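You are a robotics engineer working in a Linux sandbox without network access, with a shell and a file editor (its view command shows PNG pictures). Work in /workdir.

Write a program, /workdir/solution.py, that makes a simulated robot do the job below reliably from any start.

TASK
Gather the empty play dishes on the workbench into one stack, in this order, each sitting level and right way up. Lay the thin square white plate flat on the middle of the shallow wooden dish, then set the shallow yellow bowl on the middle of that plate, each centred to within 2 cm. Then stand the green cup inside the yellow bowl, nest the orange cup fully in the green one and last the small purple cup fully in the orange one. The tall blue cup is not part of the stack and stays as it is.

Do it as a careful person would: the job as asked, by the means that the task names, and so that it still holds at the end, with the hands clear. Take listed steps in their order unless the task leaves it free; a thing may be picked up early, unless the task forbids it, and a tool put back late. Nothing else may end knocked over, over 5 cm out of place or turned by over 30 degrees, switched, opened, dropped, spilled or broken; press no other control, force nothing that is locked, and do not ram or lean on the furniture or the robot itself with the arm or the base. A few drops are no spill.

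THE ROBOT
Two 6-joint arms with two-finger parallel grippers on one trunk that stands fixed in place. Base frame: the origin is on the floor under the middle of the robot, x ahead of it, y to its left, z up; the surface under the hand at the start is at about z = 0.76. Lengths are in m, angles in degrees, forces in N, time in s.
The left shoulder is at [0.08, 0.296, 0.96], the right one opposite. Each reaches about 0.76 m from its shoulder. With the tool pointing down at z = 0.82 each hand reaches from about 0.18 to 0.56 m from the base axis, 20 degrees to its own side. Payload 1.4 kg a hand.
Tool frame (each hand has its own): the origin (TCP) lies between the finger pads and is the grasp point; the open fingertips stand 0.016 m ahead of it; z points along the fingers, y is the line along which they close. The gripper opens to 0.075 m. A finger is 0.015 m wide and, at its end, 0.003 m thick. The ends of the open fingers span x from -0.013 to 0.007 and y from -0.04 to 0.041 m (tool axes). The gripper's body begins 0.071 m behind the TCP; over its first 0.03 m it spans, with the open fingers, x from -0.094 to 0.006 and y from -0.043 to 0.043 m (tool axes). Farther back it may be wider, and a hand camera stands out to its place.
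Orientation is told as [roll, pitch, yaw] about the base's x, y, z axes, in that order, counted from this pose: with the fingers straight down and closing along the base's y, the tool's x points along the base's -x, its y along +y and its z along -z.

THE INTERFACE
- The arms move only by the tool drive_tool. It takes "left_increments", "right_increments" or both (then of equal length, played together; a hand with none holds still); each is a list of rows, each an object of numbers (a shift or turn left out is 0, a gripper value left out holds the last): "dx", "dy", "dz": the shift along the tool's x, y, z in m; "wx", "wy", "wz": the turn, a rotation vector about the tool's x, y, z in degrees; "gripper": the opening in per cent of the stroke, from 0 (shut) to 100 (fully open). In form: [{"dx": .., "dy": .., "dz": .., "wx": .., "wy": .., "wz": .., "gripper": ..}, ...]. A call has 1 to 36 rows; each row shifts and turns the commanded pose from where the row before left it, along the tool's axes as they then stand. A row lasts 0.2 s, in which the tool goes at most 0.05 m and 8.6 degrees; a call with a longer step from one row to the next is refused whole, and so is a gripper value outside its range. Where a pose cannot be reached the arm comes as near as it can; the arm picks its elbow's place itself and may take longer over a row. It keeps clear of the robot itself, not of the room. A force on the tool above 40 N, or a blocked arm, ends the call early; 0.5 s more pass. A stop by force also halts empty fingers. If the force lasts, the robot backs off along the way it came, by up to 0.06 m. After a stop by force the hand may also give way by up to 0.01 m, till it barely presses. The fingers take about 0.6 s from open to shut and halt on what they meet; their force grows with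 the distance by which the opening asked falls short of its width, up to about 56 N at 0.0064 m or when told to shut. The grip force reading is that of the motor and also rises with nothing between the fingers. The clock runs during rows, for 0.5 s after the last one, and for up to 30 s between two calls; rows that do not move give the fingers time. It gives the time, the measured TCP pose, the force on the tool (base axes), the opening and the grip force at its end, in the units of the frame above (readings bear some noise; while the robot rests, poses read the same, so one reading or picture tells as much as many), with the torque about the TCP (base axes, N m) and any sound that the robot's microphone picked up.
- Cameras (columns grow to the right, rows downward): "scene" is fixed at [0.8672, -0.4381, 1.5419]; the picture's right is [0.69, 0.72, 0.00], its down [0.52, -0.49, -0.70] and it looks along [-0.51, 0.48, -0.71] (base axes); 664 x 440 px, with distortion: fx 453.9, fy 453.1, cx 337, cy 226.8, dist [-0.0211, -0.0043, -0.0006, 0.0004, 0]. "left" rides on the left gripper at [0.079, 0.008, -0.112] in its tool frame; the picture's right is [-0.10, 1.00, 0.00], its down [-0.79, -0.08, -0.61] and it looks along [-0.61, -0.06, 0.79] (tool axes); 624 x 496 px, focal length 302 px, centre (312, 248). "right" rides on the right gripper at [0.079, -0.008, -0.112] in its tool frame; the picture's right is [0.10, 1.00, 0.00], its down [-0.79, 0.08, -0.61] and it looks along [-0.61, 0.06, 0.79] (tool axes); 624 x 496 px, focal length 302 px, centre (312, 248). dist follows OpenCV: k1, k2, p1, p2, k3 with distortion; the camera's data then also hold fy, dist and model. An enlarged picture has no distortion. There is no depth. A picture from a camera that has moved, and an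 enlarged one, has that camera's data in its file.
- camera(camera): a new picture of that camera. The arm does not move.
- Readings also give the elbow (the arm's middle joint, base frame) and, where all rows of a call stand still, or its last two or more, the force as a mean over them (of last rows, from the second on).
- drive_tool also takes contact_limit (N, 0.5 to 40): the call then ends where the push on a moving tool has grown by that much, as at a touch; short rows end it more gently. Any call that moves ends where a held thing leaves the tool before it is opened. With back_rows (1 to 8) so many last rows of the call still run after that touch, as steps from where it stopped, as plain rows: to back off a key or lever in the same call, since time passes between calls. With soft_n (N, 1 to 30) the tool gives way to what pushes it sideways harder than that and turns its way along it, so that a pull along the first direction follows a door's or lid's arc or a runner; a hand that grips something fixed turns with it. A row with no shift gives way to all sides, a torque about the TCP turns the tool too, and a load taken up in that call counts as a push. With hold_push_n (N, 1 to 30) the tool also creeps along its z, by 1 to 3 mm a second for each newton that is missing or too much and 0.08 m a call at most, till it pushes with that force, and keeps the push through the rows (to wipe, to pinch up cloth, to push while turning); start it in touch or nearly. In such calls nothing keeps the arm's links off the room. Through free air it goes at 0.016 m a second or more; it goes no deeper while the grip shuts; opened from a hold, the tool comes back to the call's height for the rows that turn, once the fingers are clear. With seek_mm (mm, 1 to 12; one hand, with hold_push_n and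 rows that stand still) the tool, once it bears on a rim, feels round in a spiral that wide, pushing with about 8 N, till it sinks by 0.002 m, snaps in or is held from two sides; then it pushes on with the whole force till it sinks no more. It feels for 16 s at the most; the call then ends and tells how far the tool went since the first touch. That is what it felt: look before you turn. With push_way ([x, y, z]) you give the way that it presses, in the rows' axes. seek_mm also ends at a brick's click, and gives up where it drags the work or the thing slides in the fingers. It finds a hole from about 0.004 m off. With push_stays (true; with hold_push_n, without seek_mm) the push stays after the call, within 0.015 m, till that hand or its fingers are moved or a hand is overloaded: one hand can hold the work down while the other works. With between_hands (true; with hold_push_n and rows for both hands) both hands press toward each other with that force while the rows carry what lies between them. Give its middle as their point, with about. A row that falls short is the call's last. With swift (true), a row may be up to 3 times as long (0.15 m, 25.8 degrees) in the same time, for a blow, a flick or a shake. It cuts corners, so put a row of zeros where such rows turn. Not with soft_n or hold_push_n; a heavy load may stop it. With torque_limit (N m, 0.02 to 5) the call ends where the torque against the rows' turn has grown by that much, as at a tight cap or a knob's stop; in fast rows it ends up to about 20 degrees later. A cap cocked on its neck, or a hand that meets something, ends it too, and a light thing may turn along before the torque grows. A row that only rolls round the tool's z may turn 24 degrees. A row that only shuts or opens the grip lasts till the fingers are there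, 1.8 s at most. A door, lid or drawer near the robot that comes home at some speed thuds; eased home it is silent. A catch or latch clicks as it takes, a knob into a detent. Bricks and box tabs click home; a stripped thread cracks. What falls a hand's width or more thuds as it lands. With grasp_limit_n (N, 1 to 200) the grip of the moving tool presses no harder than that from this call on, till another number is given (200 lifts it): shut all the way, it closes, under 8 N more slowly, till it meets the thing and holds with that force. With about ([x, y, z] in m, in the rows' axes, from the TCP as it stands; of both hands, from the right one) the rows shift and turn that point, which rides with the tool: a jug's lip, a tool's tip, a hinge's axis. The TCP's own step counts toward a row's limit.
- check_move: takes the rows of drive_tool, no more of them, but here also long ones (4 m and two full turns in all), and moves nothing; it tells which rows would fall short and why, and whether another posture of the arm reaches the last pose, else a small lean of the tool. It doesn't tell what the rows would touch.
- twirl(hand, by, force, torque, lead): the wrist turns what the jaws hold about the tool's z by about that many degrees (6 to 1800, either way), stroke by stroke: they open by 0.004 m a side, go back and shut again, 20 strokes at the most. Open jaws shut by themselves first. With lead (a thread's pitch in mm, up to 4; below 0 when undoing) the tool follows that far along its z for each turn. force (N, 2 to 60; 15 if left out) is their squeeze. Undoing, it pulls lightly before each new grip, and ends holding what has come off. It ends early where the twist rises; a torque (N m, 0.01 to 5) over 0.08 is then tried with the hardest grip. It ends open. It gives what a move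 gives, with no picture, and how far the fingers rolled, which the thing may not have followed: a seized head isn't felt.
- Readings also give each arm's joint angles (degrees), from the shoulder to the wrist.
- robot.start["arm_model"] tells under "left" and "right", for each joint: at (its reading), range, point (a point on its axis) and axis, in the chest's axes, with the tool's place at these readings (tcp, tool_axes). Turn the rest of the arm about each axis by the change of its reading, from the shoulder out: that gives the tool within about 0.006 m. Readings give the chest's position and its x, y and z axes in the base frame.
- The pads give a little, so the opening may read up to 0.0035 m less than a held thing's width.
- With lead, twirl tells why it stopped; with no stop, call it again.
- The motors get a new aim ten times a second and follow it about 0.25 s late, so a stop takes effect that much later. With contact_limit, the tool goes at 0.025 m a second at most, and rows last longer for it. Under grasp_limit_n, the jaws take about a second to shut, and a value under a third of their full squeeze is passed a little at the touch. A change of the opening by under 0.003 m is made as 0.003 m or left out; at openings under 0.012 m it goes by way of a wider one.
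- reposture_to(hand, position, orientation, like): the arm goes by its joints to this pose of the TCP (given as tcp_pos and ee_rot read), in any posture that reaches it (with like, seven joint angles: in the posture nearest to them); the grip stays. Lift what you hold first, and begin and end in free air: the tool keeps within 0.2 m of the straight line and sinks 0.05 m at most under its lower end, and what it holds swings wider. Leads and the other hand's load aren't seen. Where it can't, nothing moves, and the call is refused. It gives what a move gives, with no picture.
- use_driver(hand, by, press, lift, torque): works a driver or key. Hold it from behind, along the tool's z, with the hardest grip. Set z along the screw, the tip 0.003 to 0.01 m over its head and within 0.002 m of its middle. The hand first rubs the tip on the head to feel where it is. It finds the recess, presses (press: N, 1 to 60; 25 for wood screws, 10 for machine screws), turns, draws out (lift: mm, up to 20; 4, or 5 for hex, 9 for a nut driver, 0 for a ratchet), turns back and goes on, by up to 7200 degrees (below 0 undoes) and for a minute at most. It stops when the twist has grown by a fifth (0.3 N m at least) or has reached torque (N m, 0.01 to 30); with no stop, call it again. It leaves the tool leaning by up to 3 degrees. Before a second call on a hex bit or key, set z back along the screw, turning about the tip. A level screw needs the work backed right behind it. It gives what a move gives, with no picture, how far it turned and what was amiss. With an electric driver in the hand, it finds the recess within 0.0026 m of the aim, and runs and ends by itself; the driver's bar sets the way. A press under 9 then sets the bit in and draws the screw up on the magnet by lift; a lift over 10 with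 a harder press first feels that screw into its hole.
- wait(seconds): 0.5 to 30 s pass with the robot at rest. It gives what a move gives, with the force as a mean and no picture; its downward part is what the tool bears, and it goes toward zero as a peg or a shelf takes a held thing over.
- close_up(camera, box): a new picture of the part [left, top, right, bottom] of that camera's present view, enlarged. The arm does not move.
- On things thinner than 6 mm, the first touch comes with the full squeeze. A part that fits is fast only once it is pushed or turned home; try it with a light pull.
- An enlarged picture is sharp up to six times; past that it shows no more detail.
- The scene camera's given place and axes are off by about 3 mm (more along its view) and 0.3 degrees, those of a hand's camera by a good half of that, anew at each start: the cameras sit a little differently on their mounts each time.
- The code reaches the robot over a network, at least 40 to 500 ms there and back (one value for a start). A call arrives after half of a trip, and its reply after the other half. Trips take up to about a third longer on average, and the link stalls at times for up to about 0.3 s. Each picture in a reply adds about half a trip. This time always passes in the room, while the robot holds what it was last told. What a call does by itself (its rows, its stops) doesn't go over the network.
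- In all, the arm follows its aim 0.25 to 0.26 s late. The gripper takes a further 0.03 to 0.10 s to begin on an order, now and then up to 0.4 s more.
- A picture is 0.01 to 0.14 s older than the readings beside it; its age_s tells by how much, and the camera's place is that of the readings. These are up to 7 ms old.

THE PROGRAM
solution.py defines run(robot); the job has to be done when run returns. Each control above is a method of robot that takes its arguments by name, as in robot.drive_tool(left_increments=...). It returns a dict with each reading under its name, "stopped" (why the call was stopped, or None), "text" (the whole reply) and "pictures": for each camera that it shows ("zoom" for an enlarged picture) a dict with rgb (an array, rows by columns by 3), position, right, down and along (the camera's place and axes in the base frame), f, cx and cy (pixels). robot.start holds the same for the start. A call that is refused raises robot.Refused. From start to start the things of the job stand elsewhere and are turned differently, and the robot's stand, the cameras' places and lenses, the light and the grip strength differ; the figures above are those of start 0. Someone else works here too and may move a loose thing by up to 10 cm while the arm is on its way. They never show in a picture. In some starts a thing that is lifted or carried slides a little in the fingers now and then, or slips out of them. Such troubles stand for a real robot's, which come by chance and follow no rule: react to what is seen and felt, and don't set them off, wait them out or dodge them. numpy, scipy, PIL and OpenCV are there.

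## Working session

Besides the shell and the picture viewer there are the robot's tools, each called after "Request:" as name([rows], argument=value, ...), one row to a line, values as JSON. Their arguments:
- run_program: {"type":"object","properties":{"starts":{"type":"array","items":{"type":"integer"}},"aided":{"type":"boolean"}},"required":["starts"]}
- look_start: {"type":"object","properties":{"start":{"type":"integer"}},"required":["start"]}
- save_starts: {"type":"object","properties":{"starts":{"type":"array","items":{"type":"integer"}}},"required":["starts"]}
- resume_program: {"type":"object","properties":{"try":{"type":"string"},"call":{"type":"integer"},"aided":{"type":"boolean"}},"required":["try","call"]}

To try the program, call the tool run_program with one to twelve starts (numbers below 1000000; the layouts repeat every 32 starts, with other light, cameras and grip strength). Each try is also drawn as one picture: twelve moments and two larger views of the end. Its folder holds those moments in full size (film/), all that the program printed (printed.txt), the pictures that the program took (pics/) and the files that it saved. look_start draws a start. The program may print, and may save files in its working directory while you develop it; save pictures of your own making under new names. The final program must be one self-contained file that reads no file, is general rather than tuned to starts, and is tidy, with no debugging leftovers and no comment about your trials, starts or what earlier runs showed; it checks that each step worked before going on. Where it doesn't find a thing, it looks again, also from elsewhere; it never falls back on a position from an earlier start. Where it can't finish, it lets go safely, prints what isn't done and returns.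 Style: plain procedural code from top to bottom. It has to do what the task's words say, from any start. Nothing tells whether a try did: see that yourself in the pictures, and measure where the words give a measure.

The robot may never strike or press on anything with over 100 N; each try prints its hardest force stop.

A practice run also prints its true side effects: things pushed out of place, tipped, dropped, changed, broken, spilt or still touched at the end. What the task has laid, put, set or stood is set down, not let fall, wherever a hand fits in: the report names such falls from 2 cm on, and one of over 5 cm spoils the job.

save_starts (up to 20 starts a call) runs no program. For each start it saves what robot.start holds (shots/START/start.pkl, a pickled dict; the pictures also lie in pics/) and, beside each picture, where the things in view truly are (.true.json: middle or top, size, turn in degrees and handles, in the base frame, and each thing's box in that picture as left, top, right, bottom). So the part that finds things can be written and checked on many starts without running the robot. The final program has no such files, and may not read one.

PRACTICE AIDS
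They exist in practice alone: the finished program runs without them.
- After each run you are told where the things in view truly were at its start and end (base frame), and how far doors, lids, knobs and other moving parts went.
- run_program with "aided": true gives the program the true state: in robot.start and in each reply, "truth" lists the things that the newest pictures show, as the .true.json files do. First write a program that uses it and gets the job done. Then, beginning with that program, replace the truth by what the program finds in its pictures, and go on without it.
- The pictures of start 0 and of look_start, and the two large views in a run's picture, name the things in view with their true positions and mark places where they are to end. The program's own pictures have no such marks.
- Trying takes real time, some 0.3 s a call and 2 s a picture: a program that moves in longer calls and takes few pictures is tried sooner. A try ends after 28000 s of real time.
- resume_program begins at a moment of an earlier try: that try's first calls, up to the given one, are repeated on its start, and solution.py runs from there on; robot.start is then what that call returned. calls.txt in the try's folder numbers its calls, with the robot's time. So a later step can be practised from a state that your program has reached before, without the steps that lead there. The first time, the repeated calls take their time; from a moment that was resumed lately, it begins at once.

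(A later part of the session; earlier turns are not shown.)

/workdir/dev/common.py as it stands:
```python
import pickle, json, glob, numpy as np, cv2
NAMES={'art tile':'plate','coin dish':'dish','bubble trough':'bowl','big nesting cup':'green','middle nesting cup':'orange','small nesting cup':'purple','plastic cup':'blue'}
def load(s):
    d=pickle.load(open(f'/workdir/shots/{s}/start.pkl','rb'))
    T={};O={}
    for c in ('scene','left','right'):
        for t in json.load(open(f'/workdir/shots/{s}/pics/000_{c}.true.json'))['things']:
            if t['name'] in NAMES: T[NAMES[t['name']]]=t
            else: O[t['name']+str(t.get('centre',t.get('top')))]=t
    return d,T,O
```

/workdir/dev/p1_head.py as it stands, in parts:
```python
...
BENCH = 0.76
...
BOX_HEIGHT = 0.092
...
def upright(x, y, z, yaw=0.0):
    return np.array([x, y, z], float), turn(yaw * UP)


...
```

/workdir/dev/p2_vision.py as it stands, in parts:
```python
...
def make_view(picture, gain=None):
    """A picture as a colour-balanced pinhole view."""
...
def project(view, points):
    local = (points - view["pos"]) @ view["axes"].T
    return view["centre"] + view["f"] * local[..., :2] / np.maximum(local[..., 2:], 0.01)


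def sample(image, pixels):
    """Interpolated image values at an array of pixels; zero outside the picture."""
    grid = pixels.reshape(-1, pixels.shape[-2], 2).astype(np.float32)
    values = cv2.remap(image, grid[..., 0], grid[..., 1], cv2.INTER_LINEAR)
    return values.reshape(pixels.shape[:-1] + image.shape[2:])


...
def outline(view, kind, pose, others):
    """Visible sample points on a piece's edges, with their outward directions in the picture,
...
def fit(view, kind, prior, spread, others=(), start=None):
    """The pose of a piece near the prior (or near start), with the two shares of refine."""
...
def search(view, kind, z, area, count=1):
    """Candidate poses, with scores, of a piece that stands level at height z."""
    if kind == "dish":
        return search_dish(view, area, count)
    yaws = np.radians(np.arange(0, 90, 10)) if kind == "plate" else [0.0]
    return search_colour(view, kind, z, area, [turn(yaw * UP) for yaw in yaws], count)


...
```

```bash
cd /workdir/dev; cat > t4.py <<'EOF'
import sys,time,pickle
exec(open('p1_head.py').read()); exec(open('p2_vision.py').read())
np.set_printoptions(precision=1,suppress=True,linewidth=200)
def draw(v,k,pose,img,others=()):
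    P,N,W,w,s=outline(v,k,pose,others)
    for (x,y),ww in zip(project(v,P),W):
        cv2.circle(img,(int(x*16),int(y*16)),12,(255,0,255) if ww else (0,255,255),-1,cv2.LINE_AA,4)
tiles=[]
for s,n in ((0,17),(1,9),(3,13)):
    log=pickle.load(open(f'../runs/004_start{s}/log.pkl','rb'))
    for e in log[:n]:
        T=e['T']; k=e['k']; v=make_view(e['pic']); t=T[k]
        true=upright(*t['centre'][:2],t['foot_top_z'][0],np.radians(t['yaw']))
        others=[(o,upright(*T[o]['centre'][:2],T[o]['foot_top_z'][0])) for o in T if o!=k and o!='dish']
        t0=time.time()
        C=search(v,k,true[0][2],(true[0][0]-.05,true[0][0]+.05,true[0][1]-.05,true[0][1]+.05),1)
        if not C: print(s,k,'none'); continue
        pose,a,seen=fit(v,k,C[0][0],(0.02,0.01,5,20),others)
        line=f'{s} {k:7s} sc {C[0][1]:.2f} a {a:.2f} seen {seen:.2f} err {(pose[0]-true[0])*1000} up {np.degrees(pose[1][:2,2])} {time.time()-t0:.2f}s'
        z=make_view(e['zoom'],v['gain'])
        p2,a,seen=fit(z,k,C[0][0],(0.02,0.01,5,20),others,start=pose)
        line+=f' | zoom a {a:.2f} seen {seen:.2f} err {(p2[0]-true[0])*1000} up {np.degrees(p2[1][:2,2])}'
        print(line)
        img=e['pic']['rgb'].copy(); draw(v,k,pose,img,others); tiles.append(img)
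for j in range(0,len(tiles),6):
    t=tiles[j:j+6]; t+=[t[0]*0]*(6-len(t))
    cv2.imwrite(f'/tmp/h{j//6}.png',np.vstack([np.hstack(t[:3]),np.hstack(t[3:])])[...,::-1])
EOF
python3 t4.py
```

```text
0 bowl    sc 1.00 a 0.85 seen 1.00 err [-2.2 -3.6 -0.5] up [ 1.1 -0.5] 0.14s | zoom a 0.54 seen 0.99 err [-2.2 -3.9 -0.9] up [ 1.1 -0.3]
0 bowl    sc 1.00 a 0.82 seen 1.00 err [-3.1 -0.8 -3.3] up [ 0.1 -0.8] 0.14s | zoom a 0.54 seen 1.00 err [-4.3 -0.9 -2.3] up [ 0.8 -0.9]
0 bowl    sc 1.00 a 0.82 seen 1.00 err [-1.2 -2.8 -1.9] up [ 1.1 -0.9] 0.17s | zoom a 0.53 seen 1.00 err [-0.6 -2.7 -2.6] up [ 1.  -0.9]
0 bowl    sc 0.79 a 0.45 seen 0.65 err [ 5.  -2.4 -1.7] up [ 8.9 -1. ] 0.17s | zoom a 0.39 seen 0.60 err [ 7.9  3.  -6.1] up [ 6.4 -3.3]
0 green   sc 1.00 a 0.81 seen 1.00 err [-4.1 -4.7 -1.7] up [ 2.1 -0.4] 0.17s | zoom a 0.60 seen 1.00 err [-4.7 -5.   0.4] up [ 2.2 -0.4]
0 green   sc 0.99 a 0.77 seen 1.00 err [-5.2 -0.1 -1.9] up [ 1.7 -1.8] 0.17s | zoom a 0.51 seen 1.00 err [-4.5 -0.9 -0.7] up [ 0.8 -1.2]
0 green   sc 1.00 a 0.80 seen 1.00 err [-3.3 -1.9 -2. ] up [ 2.3 -0.5] 0.16s | zoom a 0.62 seen 0.96 err [-3.2 -2.2 -1.5] up [ 2.3 -0.6]
0 green   sc 0.79 a 0.40 seen 0.74 err [ 2.1 -3.4 -2.3] up [11.6  2. ] 0.16s | zoom a 0.35 seen 0.75 err [ 4.3 -2.4 -3.7] up [11.   0.5]
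0 orange  sc 0.98 a 0.82 seen 1.00 err [-2.1  0.9 -1.7] up [ 0.7 -1.9] 0.14s | zoom a 0.64 seen 1.00 err [-2.4  1.7  2.3] up [ 0.4 -1.6]
0 orange  sc 0.89 a 0.83 seen 1.00 err [-0.3  4.5 -0.4] up [-0.7 -2. ] 0.15s | zoom a 0.64 seen 1.00 err [-0.9  4.9  1.5] up [-0.2 -1.9]
0 orange  sc 1.00 a 0.82 seen 1.00 err [ 1.1  1.8 -1.8] up [ 1.1 -1.8] 0.16s | zoom a 0.66 seen 1.00 err [0.2 1.5 0.3] up [ 0.7 -1.4]
0 orange  sc 0.92 a 0.82 seen 0.78 err [-0.1  0.1 -1.4] up [ 0.6 -2.2] 0.15s | zoom a 0.65 seen 0.78 err [-0.2 -0.1 -0.2] up [ 0.1 -1.6]
0 purple  sc 0.97 a 0.84 seen 1.00 err [-3.  -1.8 -1.6] up [ 1.2 -0.9] 0.15s | zoom a 0.67 seen 1.00 err [-4.7 -1.6  1. ] up [ 1.6 -1.6]
0 purple  sc 0.96 a 0.84 seen 1.00 err [-4.   1.8 -1.3] up [ 0.7 -1.8] 0.15s | zoom a 0.63 seen 1.00 err [-3.3  2.3 -0.1] up [-0.5 -2.2]
0 purple  sc 1.00 a 0.93 seen 1.00 err [-1.6  0.1 -1.7] up [ 1.5 -1.2] 0.16s | zoom a 0.71 seen 1.00 err [-1.7 -0.3 -1.6] up [ 1.6 -0.9]
0 purple  sc 0.88 a 0.89 seen 0.79 err [-2.7 -0.9 -2. ] up [ 1.8 -1.6] 0.16s | zoom a 0.74 seen 0.79 err [-2.7 -1.5 -1.8] up [ 1.7 -1.4]
0 dish    sc 0.57 a 0.60 seen 1.00 err [15.7  7.7 -1.5] up [-3.1  7.5] 0.16s | zoom a 0.54 seen 1.00 err [21.4  3.3 -9.3] up [-4.4  8.1]
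1 bowl    sc 1.00 a 0.84 seen 1.00 err [-4.3 -1.4  2.8] up [-0.1  2.2] 0.15s | zoom a 0.53 seen 0.99 err [-5.8 -1.2  4. ] up [0.7 1.4]
1 bowl    sc 1.00 a 0.83 seen 1.00 err [-0.6  2.5 -3.6] up [-0.4  1.9] 0.15s | zoom a 0.57 seen 0.92 err [-2.2  3.5 -1.9] up [0.8 1. ]
1 bowl    sc 1.00 a 0.78 seen 1.00 err [-5.2 -0.7  0.4] up [0.3 0.3] 0.15s | zoom a 0.54 seen 1.00 err [-5.5 -1.2  0.4] up [0.5 1.2]
1 bowl    sc 0.80 a 0.17 seen 0.72 err [11.7 -7.   3.9] up [0.1 9.5] 0.15s | zoom a 0.14 seen 0.73 err [ 7.  -7.2  6.9] up [ 1.2 10.9]
1 green   sc 1.00 a 0.81 seen 1.00 err [-6.4 -3.3  1.3] up [1.4 0.5] 0.17s | zoom a 0.61 seen 1.00 err [-6.8 -3.   3.8] up [1.1 0.4]
1 green   sc 1.00 a 0.77 seen 1.00 err [-3.2  2.5 -2.2] up [ 1.1 -0.4] 0.17s | zoom a 0.54 seen 1.00 err [-2.4  2.  -0.9] up [-0.1 -0.1]
1 green   sc 1.00 a 0.86 seen 1.00 err [-6.3 -2.2 -1.2] up [1.4 0.1] 0.17s | zoom a 0.64 seen 0.93 err [-6.8 -2.8  0.2] up [1.4 0.4]
1 green   sc 0.77 a 0.47 seen 0.76 err [ 6.  -3.  -8.6] up [13.4 -1.9] 0.17s | zoom a 0.35 seen 0.75 err [ 4.9 -3.9 -7.4] up [12.6 -1.4]
1 orange  sc 1.00 a 0.91 seen 1.00 err [-6.  -3.   4.6] up [1.2 0.6] 0.16s | zoom a 0.65 seen 1.00 err [-6.1 -2.9  4.4] up [1.5 0.6]
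3 bowl    sc 1.00 a 0.83 seen 1.00 err [ 7.8 -5.  -2.5] up [-3.2  1.9] 0.16s | zoom a 0.55 seen 1.00 err [ 6.5 -4.1 -1.2] up [-2.2  1.4]
3 bowl    sc 1.00 a 0.77 seen 1.00 err [ 4.6 -6.3  0.6] up [-3.4  3.2] 0.15s | zoom a 0.51 seen 1.00 err [ 3.7 -6.   1.4] up [-2.8  3.3]
3 bowl    sc 1.00 a 0.76 seen 1.00 err [ 9.1 -4.2  3.2] up [-2.8  2.2] 0.16s | zoom a 0.56 seen 1.00 err [ 8.4 -4.3  3.9] up [-2.6  2. ]
3 bowl    sc 0.88 a 0.48 seen 0.81 err [ 20.3 -12.2  -6.8] up [3.2 2. ] 0.16s | zoom a 0.35 seen 0.70 err [ 15.8 -12.1  -4.8] up [2.6 3.6]
3 green   sc 0.88 a 0.69 seen 1.00 err [ 7.1 -4.1 -9.7] up [-2.5  1.1] 0.15s | zoom a 0.57 seen 1.00 err [ 7.6 -1.6 -5.4] up [-3.8 -0.7]
3 green   sc 0.77 a 0.86 seen 1.00 err [ 4.  -3.9 -4.5] up [-2.7 -0. ] 0.15s | zoom a 0.56 seen 1.00 err [ 3.3 -3.5 -2.4] up [-2.3  0.1]
3 green   sc 1.00 a 0.82 seen 1.00 err [11.1 -3.1 -1.9] up [-2.4  1.3] 0.15s | zoom a 0.57 seen 1.00 err [10.3 -2.8  0.7] up [-2.9  1.1]
3 green   sc 0.93 a 0.46 seen 0.80 err [  1.5 -12.6   3.9] up [7.  0.9] 0.16s | zoom a 0.30 seen 0.80 err [  1.1 -13.    4.8] up [7.5 2.9]
3 orange  sc 0.97 a 0.81 seen 0.86 err [ -9.6 -21.    4.3] up [0.5 2.9] 0.15s | zoom a 0.67 seen 0.86 err [-10.1 -20.1   6.6] up [0.3 3.9]
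3 purple  sc 0.89 a 0.82 seen 1.00 err [  4.6 -10.5  -4.3] up [-3.2  0.8] 0.14s | zoom a 0.66 seen 1.00 err [  3.1 -10.4  -2.3] up [-2.3  1.1]
3 purple  sc 0.67 a 0.81 seen 1.00 err [ 0.3 -9.9 -3.8] up [-3.1  0.7] 0.14s | zoom a 0.58 seen 1.00 err [ 0.1 -9.1 -1.7] up [-2.9  0.8]
3 purple  sc 1.00 a 0.92 seen 1.00 err [  5.8 -11.5   0.7] up [-2.3  2.2] 0.14s | zoom a 0.71 seen 1.00 err [  5.5 -11.6   1.4] up [-2.3  2.3]
3 purple  sc 1.00 a 0.86 seen 1.00 err [ -1.3 -16.8   3.5] up [-1.3  3.1] 0.16s | zoom a 0.71 seen 1.00 err [ -2.  -16.9   4. ] up [-0.9  3.6]
```

View /tmp/h0.png

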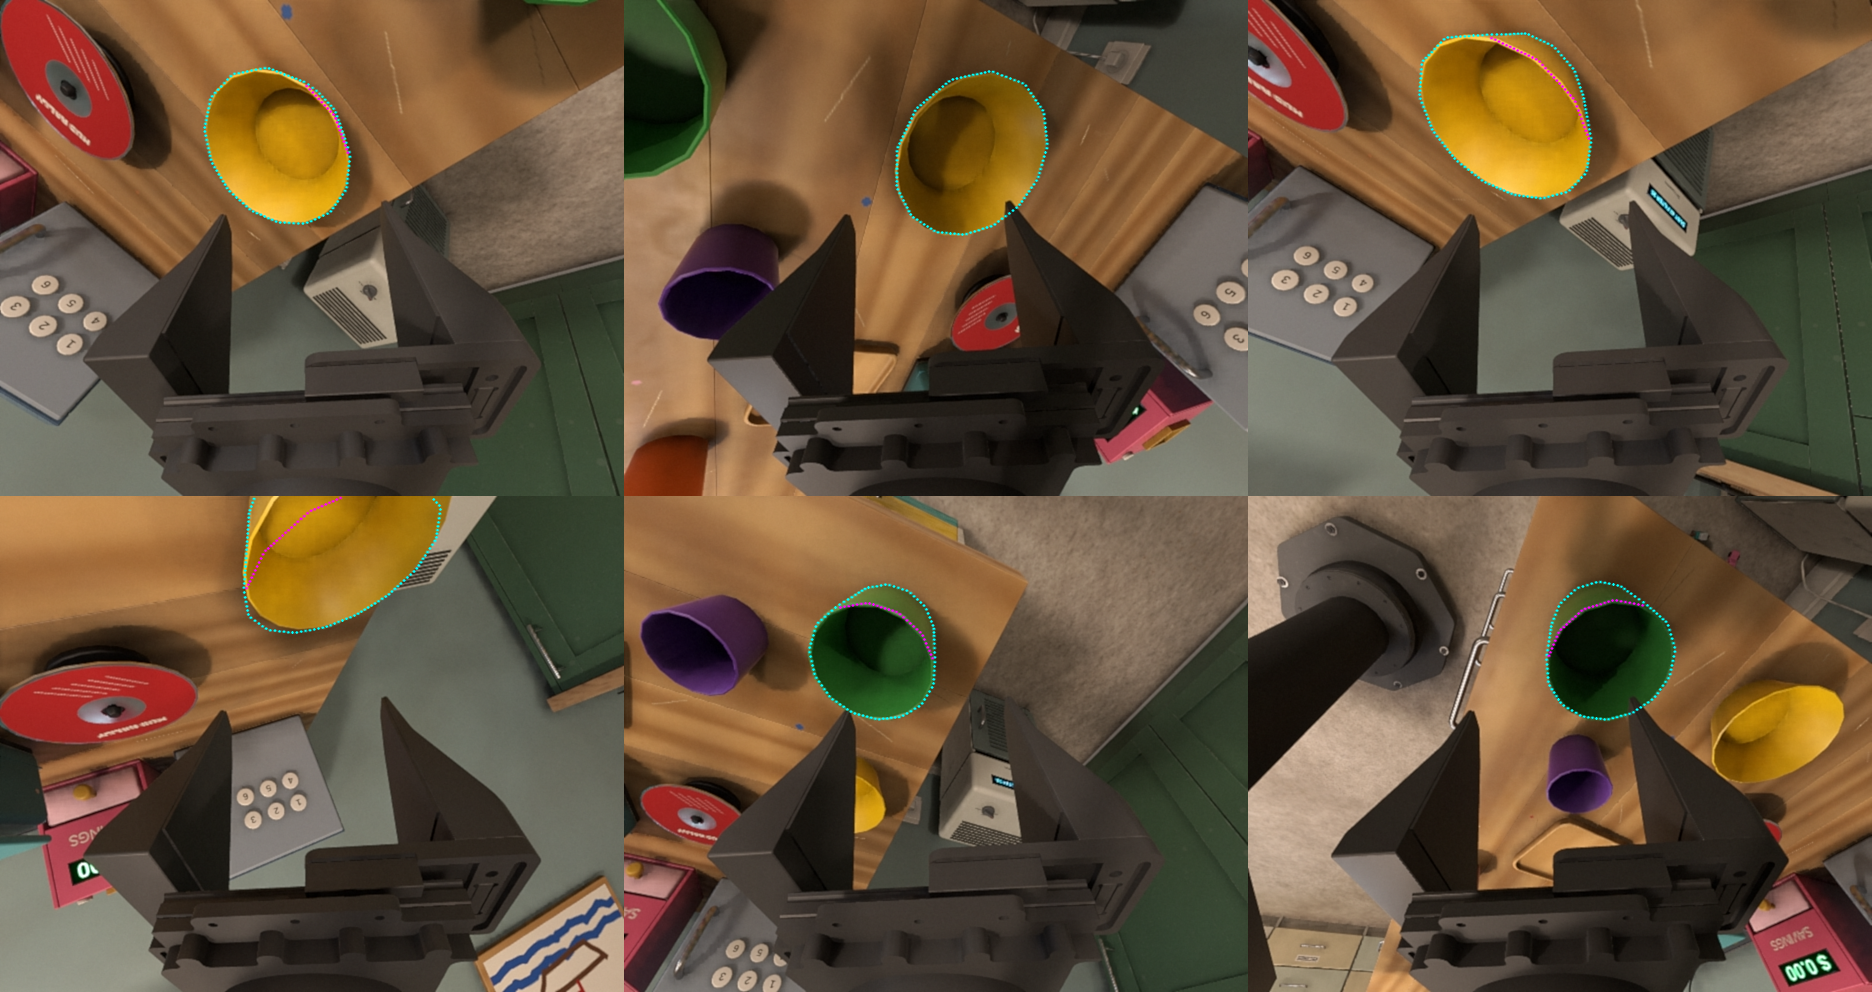

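View /tmp/h2.png

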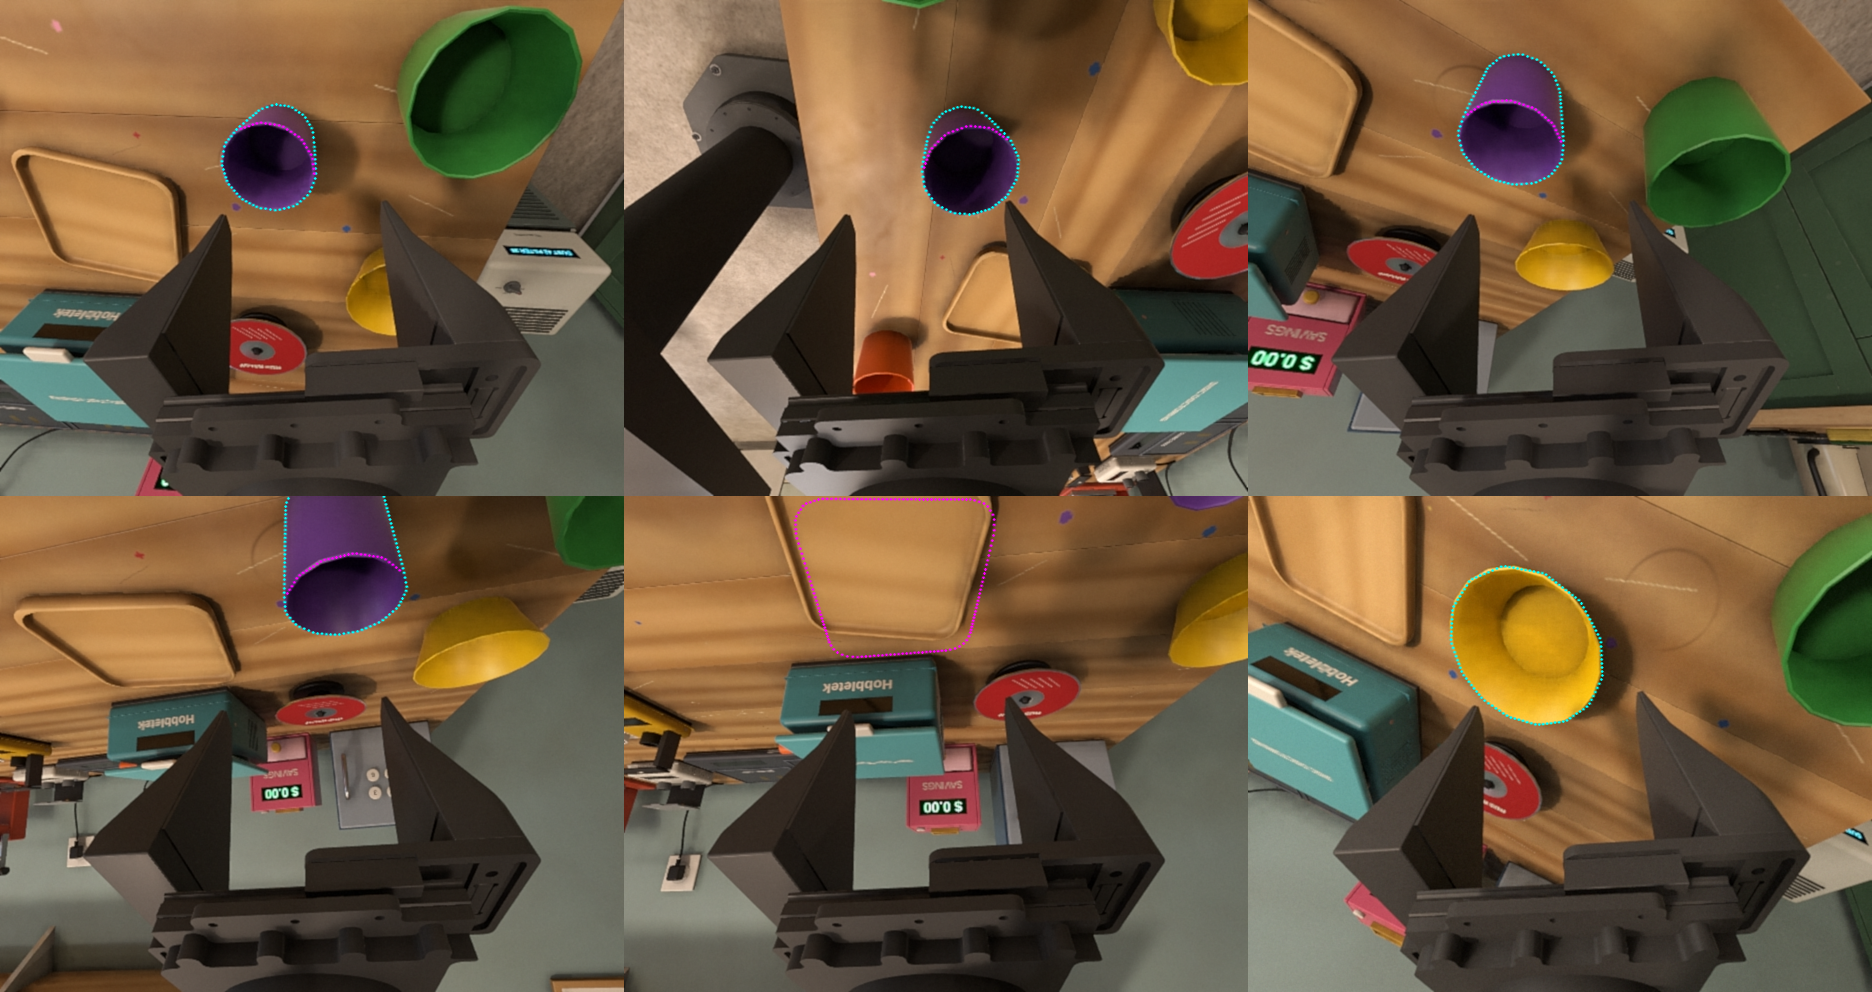

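```bash
cd /workdir/dev; cat > t5.py <<'EOF'
exec(open('p1_head.py').read()); exec(open('p2_vision.py').read())
from common import load
tiles=[]
for s in range(32):
    d,T,O=load(s); v=make_view(d['pictures']['scene'])
    if s<3: print(d['chest position'],T['dish']['foot_top_z'])
    h,sat,val=cv2.split(v['hsv'])
    m=((h>140)&(h<215)&(sat>0.1)&(val>0.08)).astype(np.float32)
    m=cv2.morphologyEx(m,cv2.MORPH_CLOSE,np.ones((7,7)))
    D=np.array(T['dish']['centre'])
    x,y=np.meshgrid(np.arange(-0.32,0.32,0.01)+D[0],np.arange(-0.32,0.32,0.01)+D[1])
    c=(sample(m,project(v,np.stack([x,y,0*x+BENCH+BOX_HEIGHT],-1)))>0.5).astype(np.uint8)
    c=cv2.morphologyEx(c,cv2.MORPH_OPEN,np.ones((4,4)))
    n,lab=cv2.connectedComponents(c)
    img=(np.clip(v['image'],0,1)*255).astype(np.uint8).copy()
    if n>1:
        cnt=np.bincount(lab.ravel())[1:]
        sc=[cnt[i]/(0.05+np.hypot(x[lab==i+1].mean()-D[0],y[lab==i+1].mean()-D[1]))**2 for i in range(n-1)]
        b=lab==1+np.argmax(sc); r=cv2.minAreaRect(np.stack([x[b],y[b]],1).astype(np.float32))
        P=np.c_[cv2.boxPoints(r),np.full(4,BENCH+BOX_HEIGHT)]
        cv2.polylines(img,[project(v,P).astype(np.int32)],True,(255,0,255),2)
    cv2.putText(img,str(s),(160,170),0,1.2,(255,255,255),3)
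    tiles.append(cv2.resize(img[120:,140:],None,fx=0.7,fy=0.7,interpolation=cv2.INTER_AREA))
tiles+=[tiles[0]*0]*3
cv2.imwrite('/tmp/box.png',np.vstack([np.hstack(tiles[i:i+5]) for i in range(0,35,5)])[...,::-1])
EOF
python3 t5.py
```

```text
[0.0, 0.0, 0.9599] [0.76, 0.772]
[-0.0001, -0.0, 0.9601] [0.76, 0.772]
[0.0, 0.0, 0.9601] [0.76, 0.772]
```

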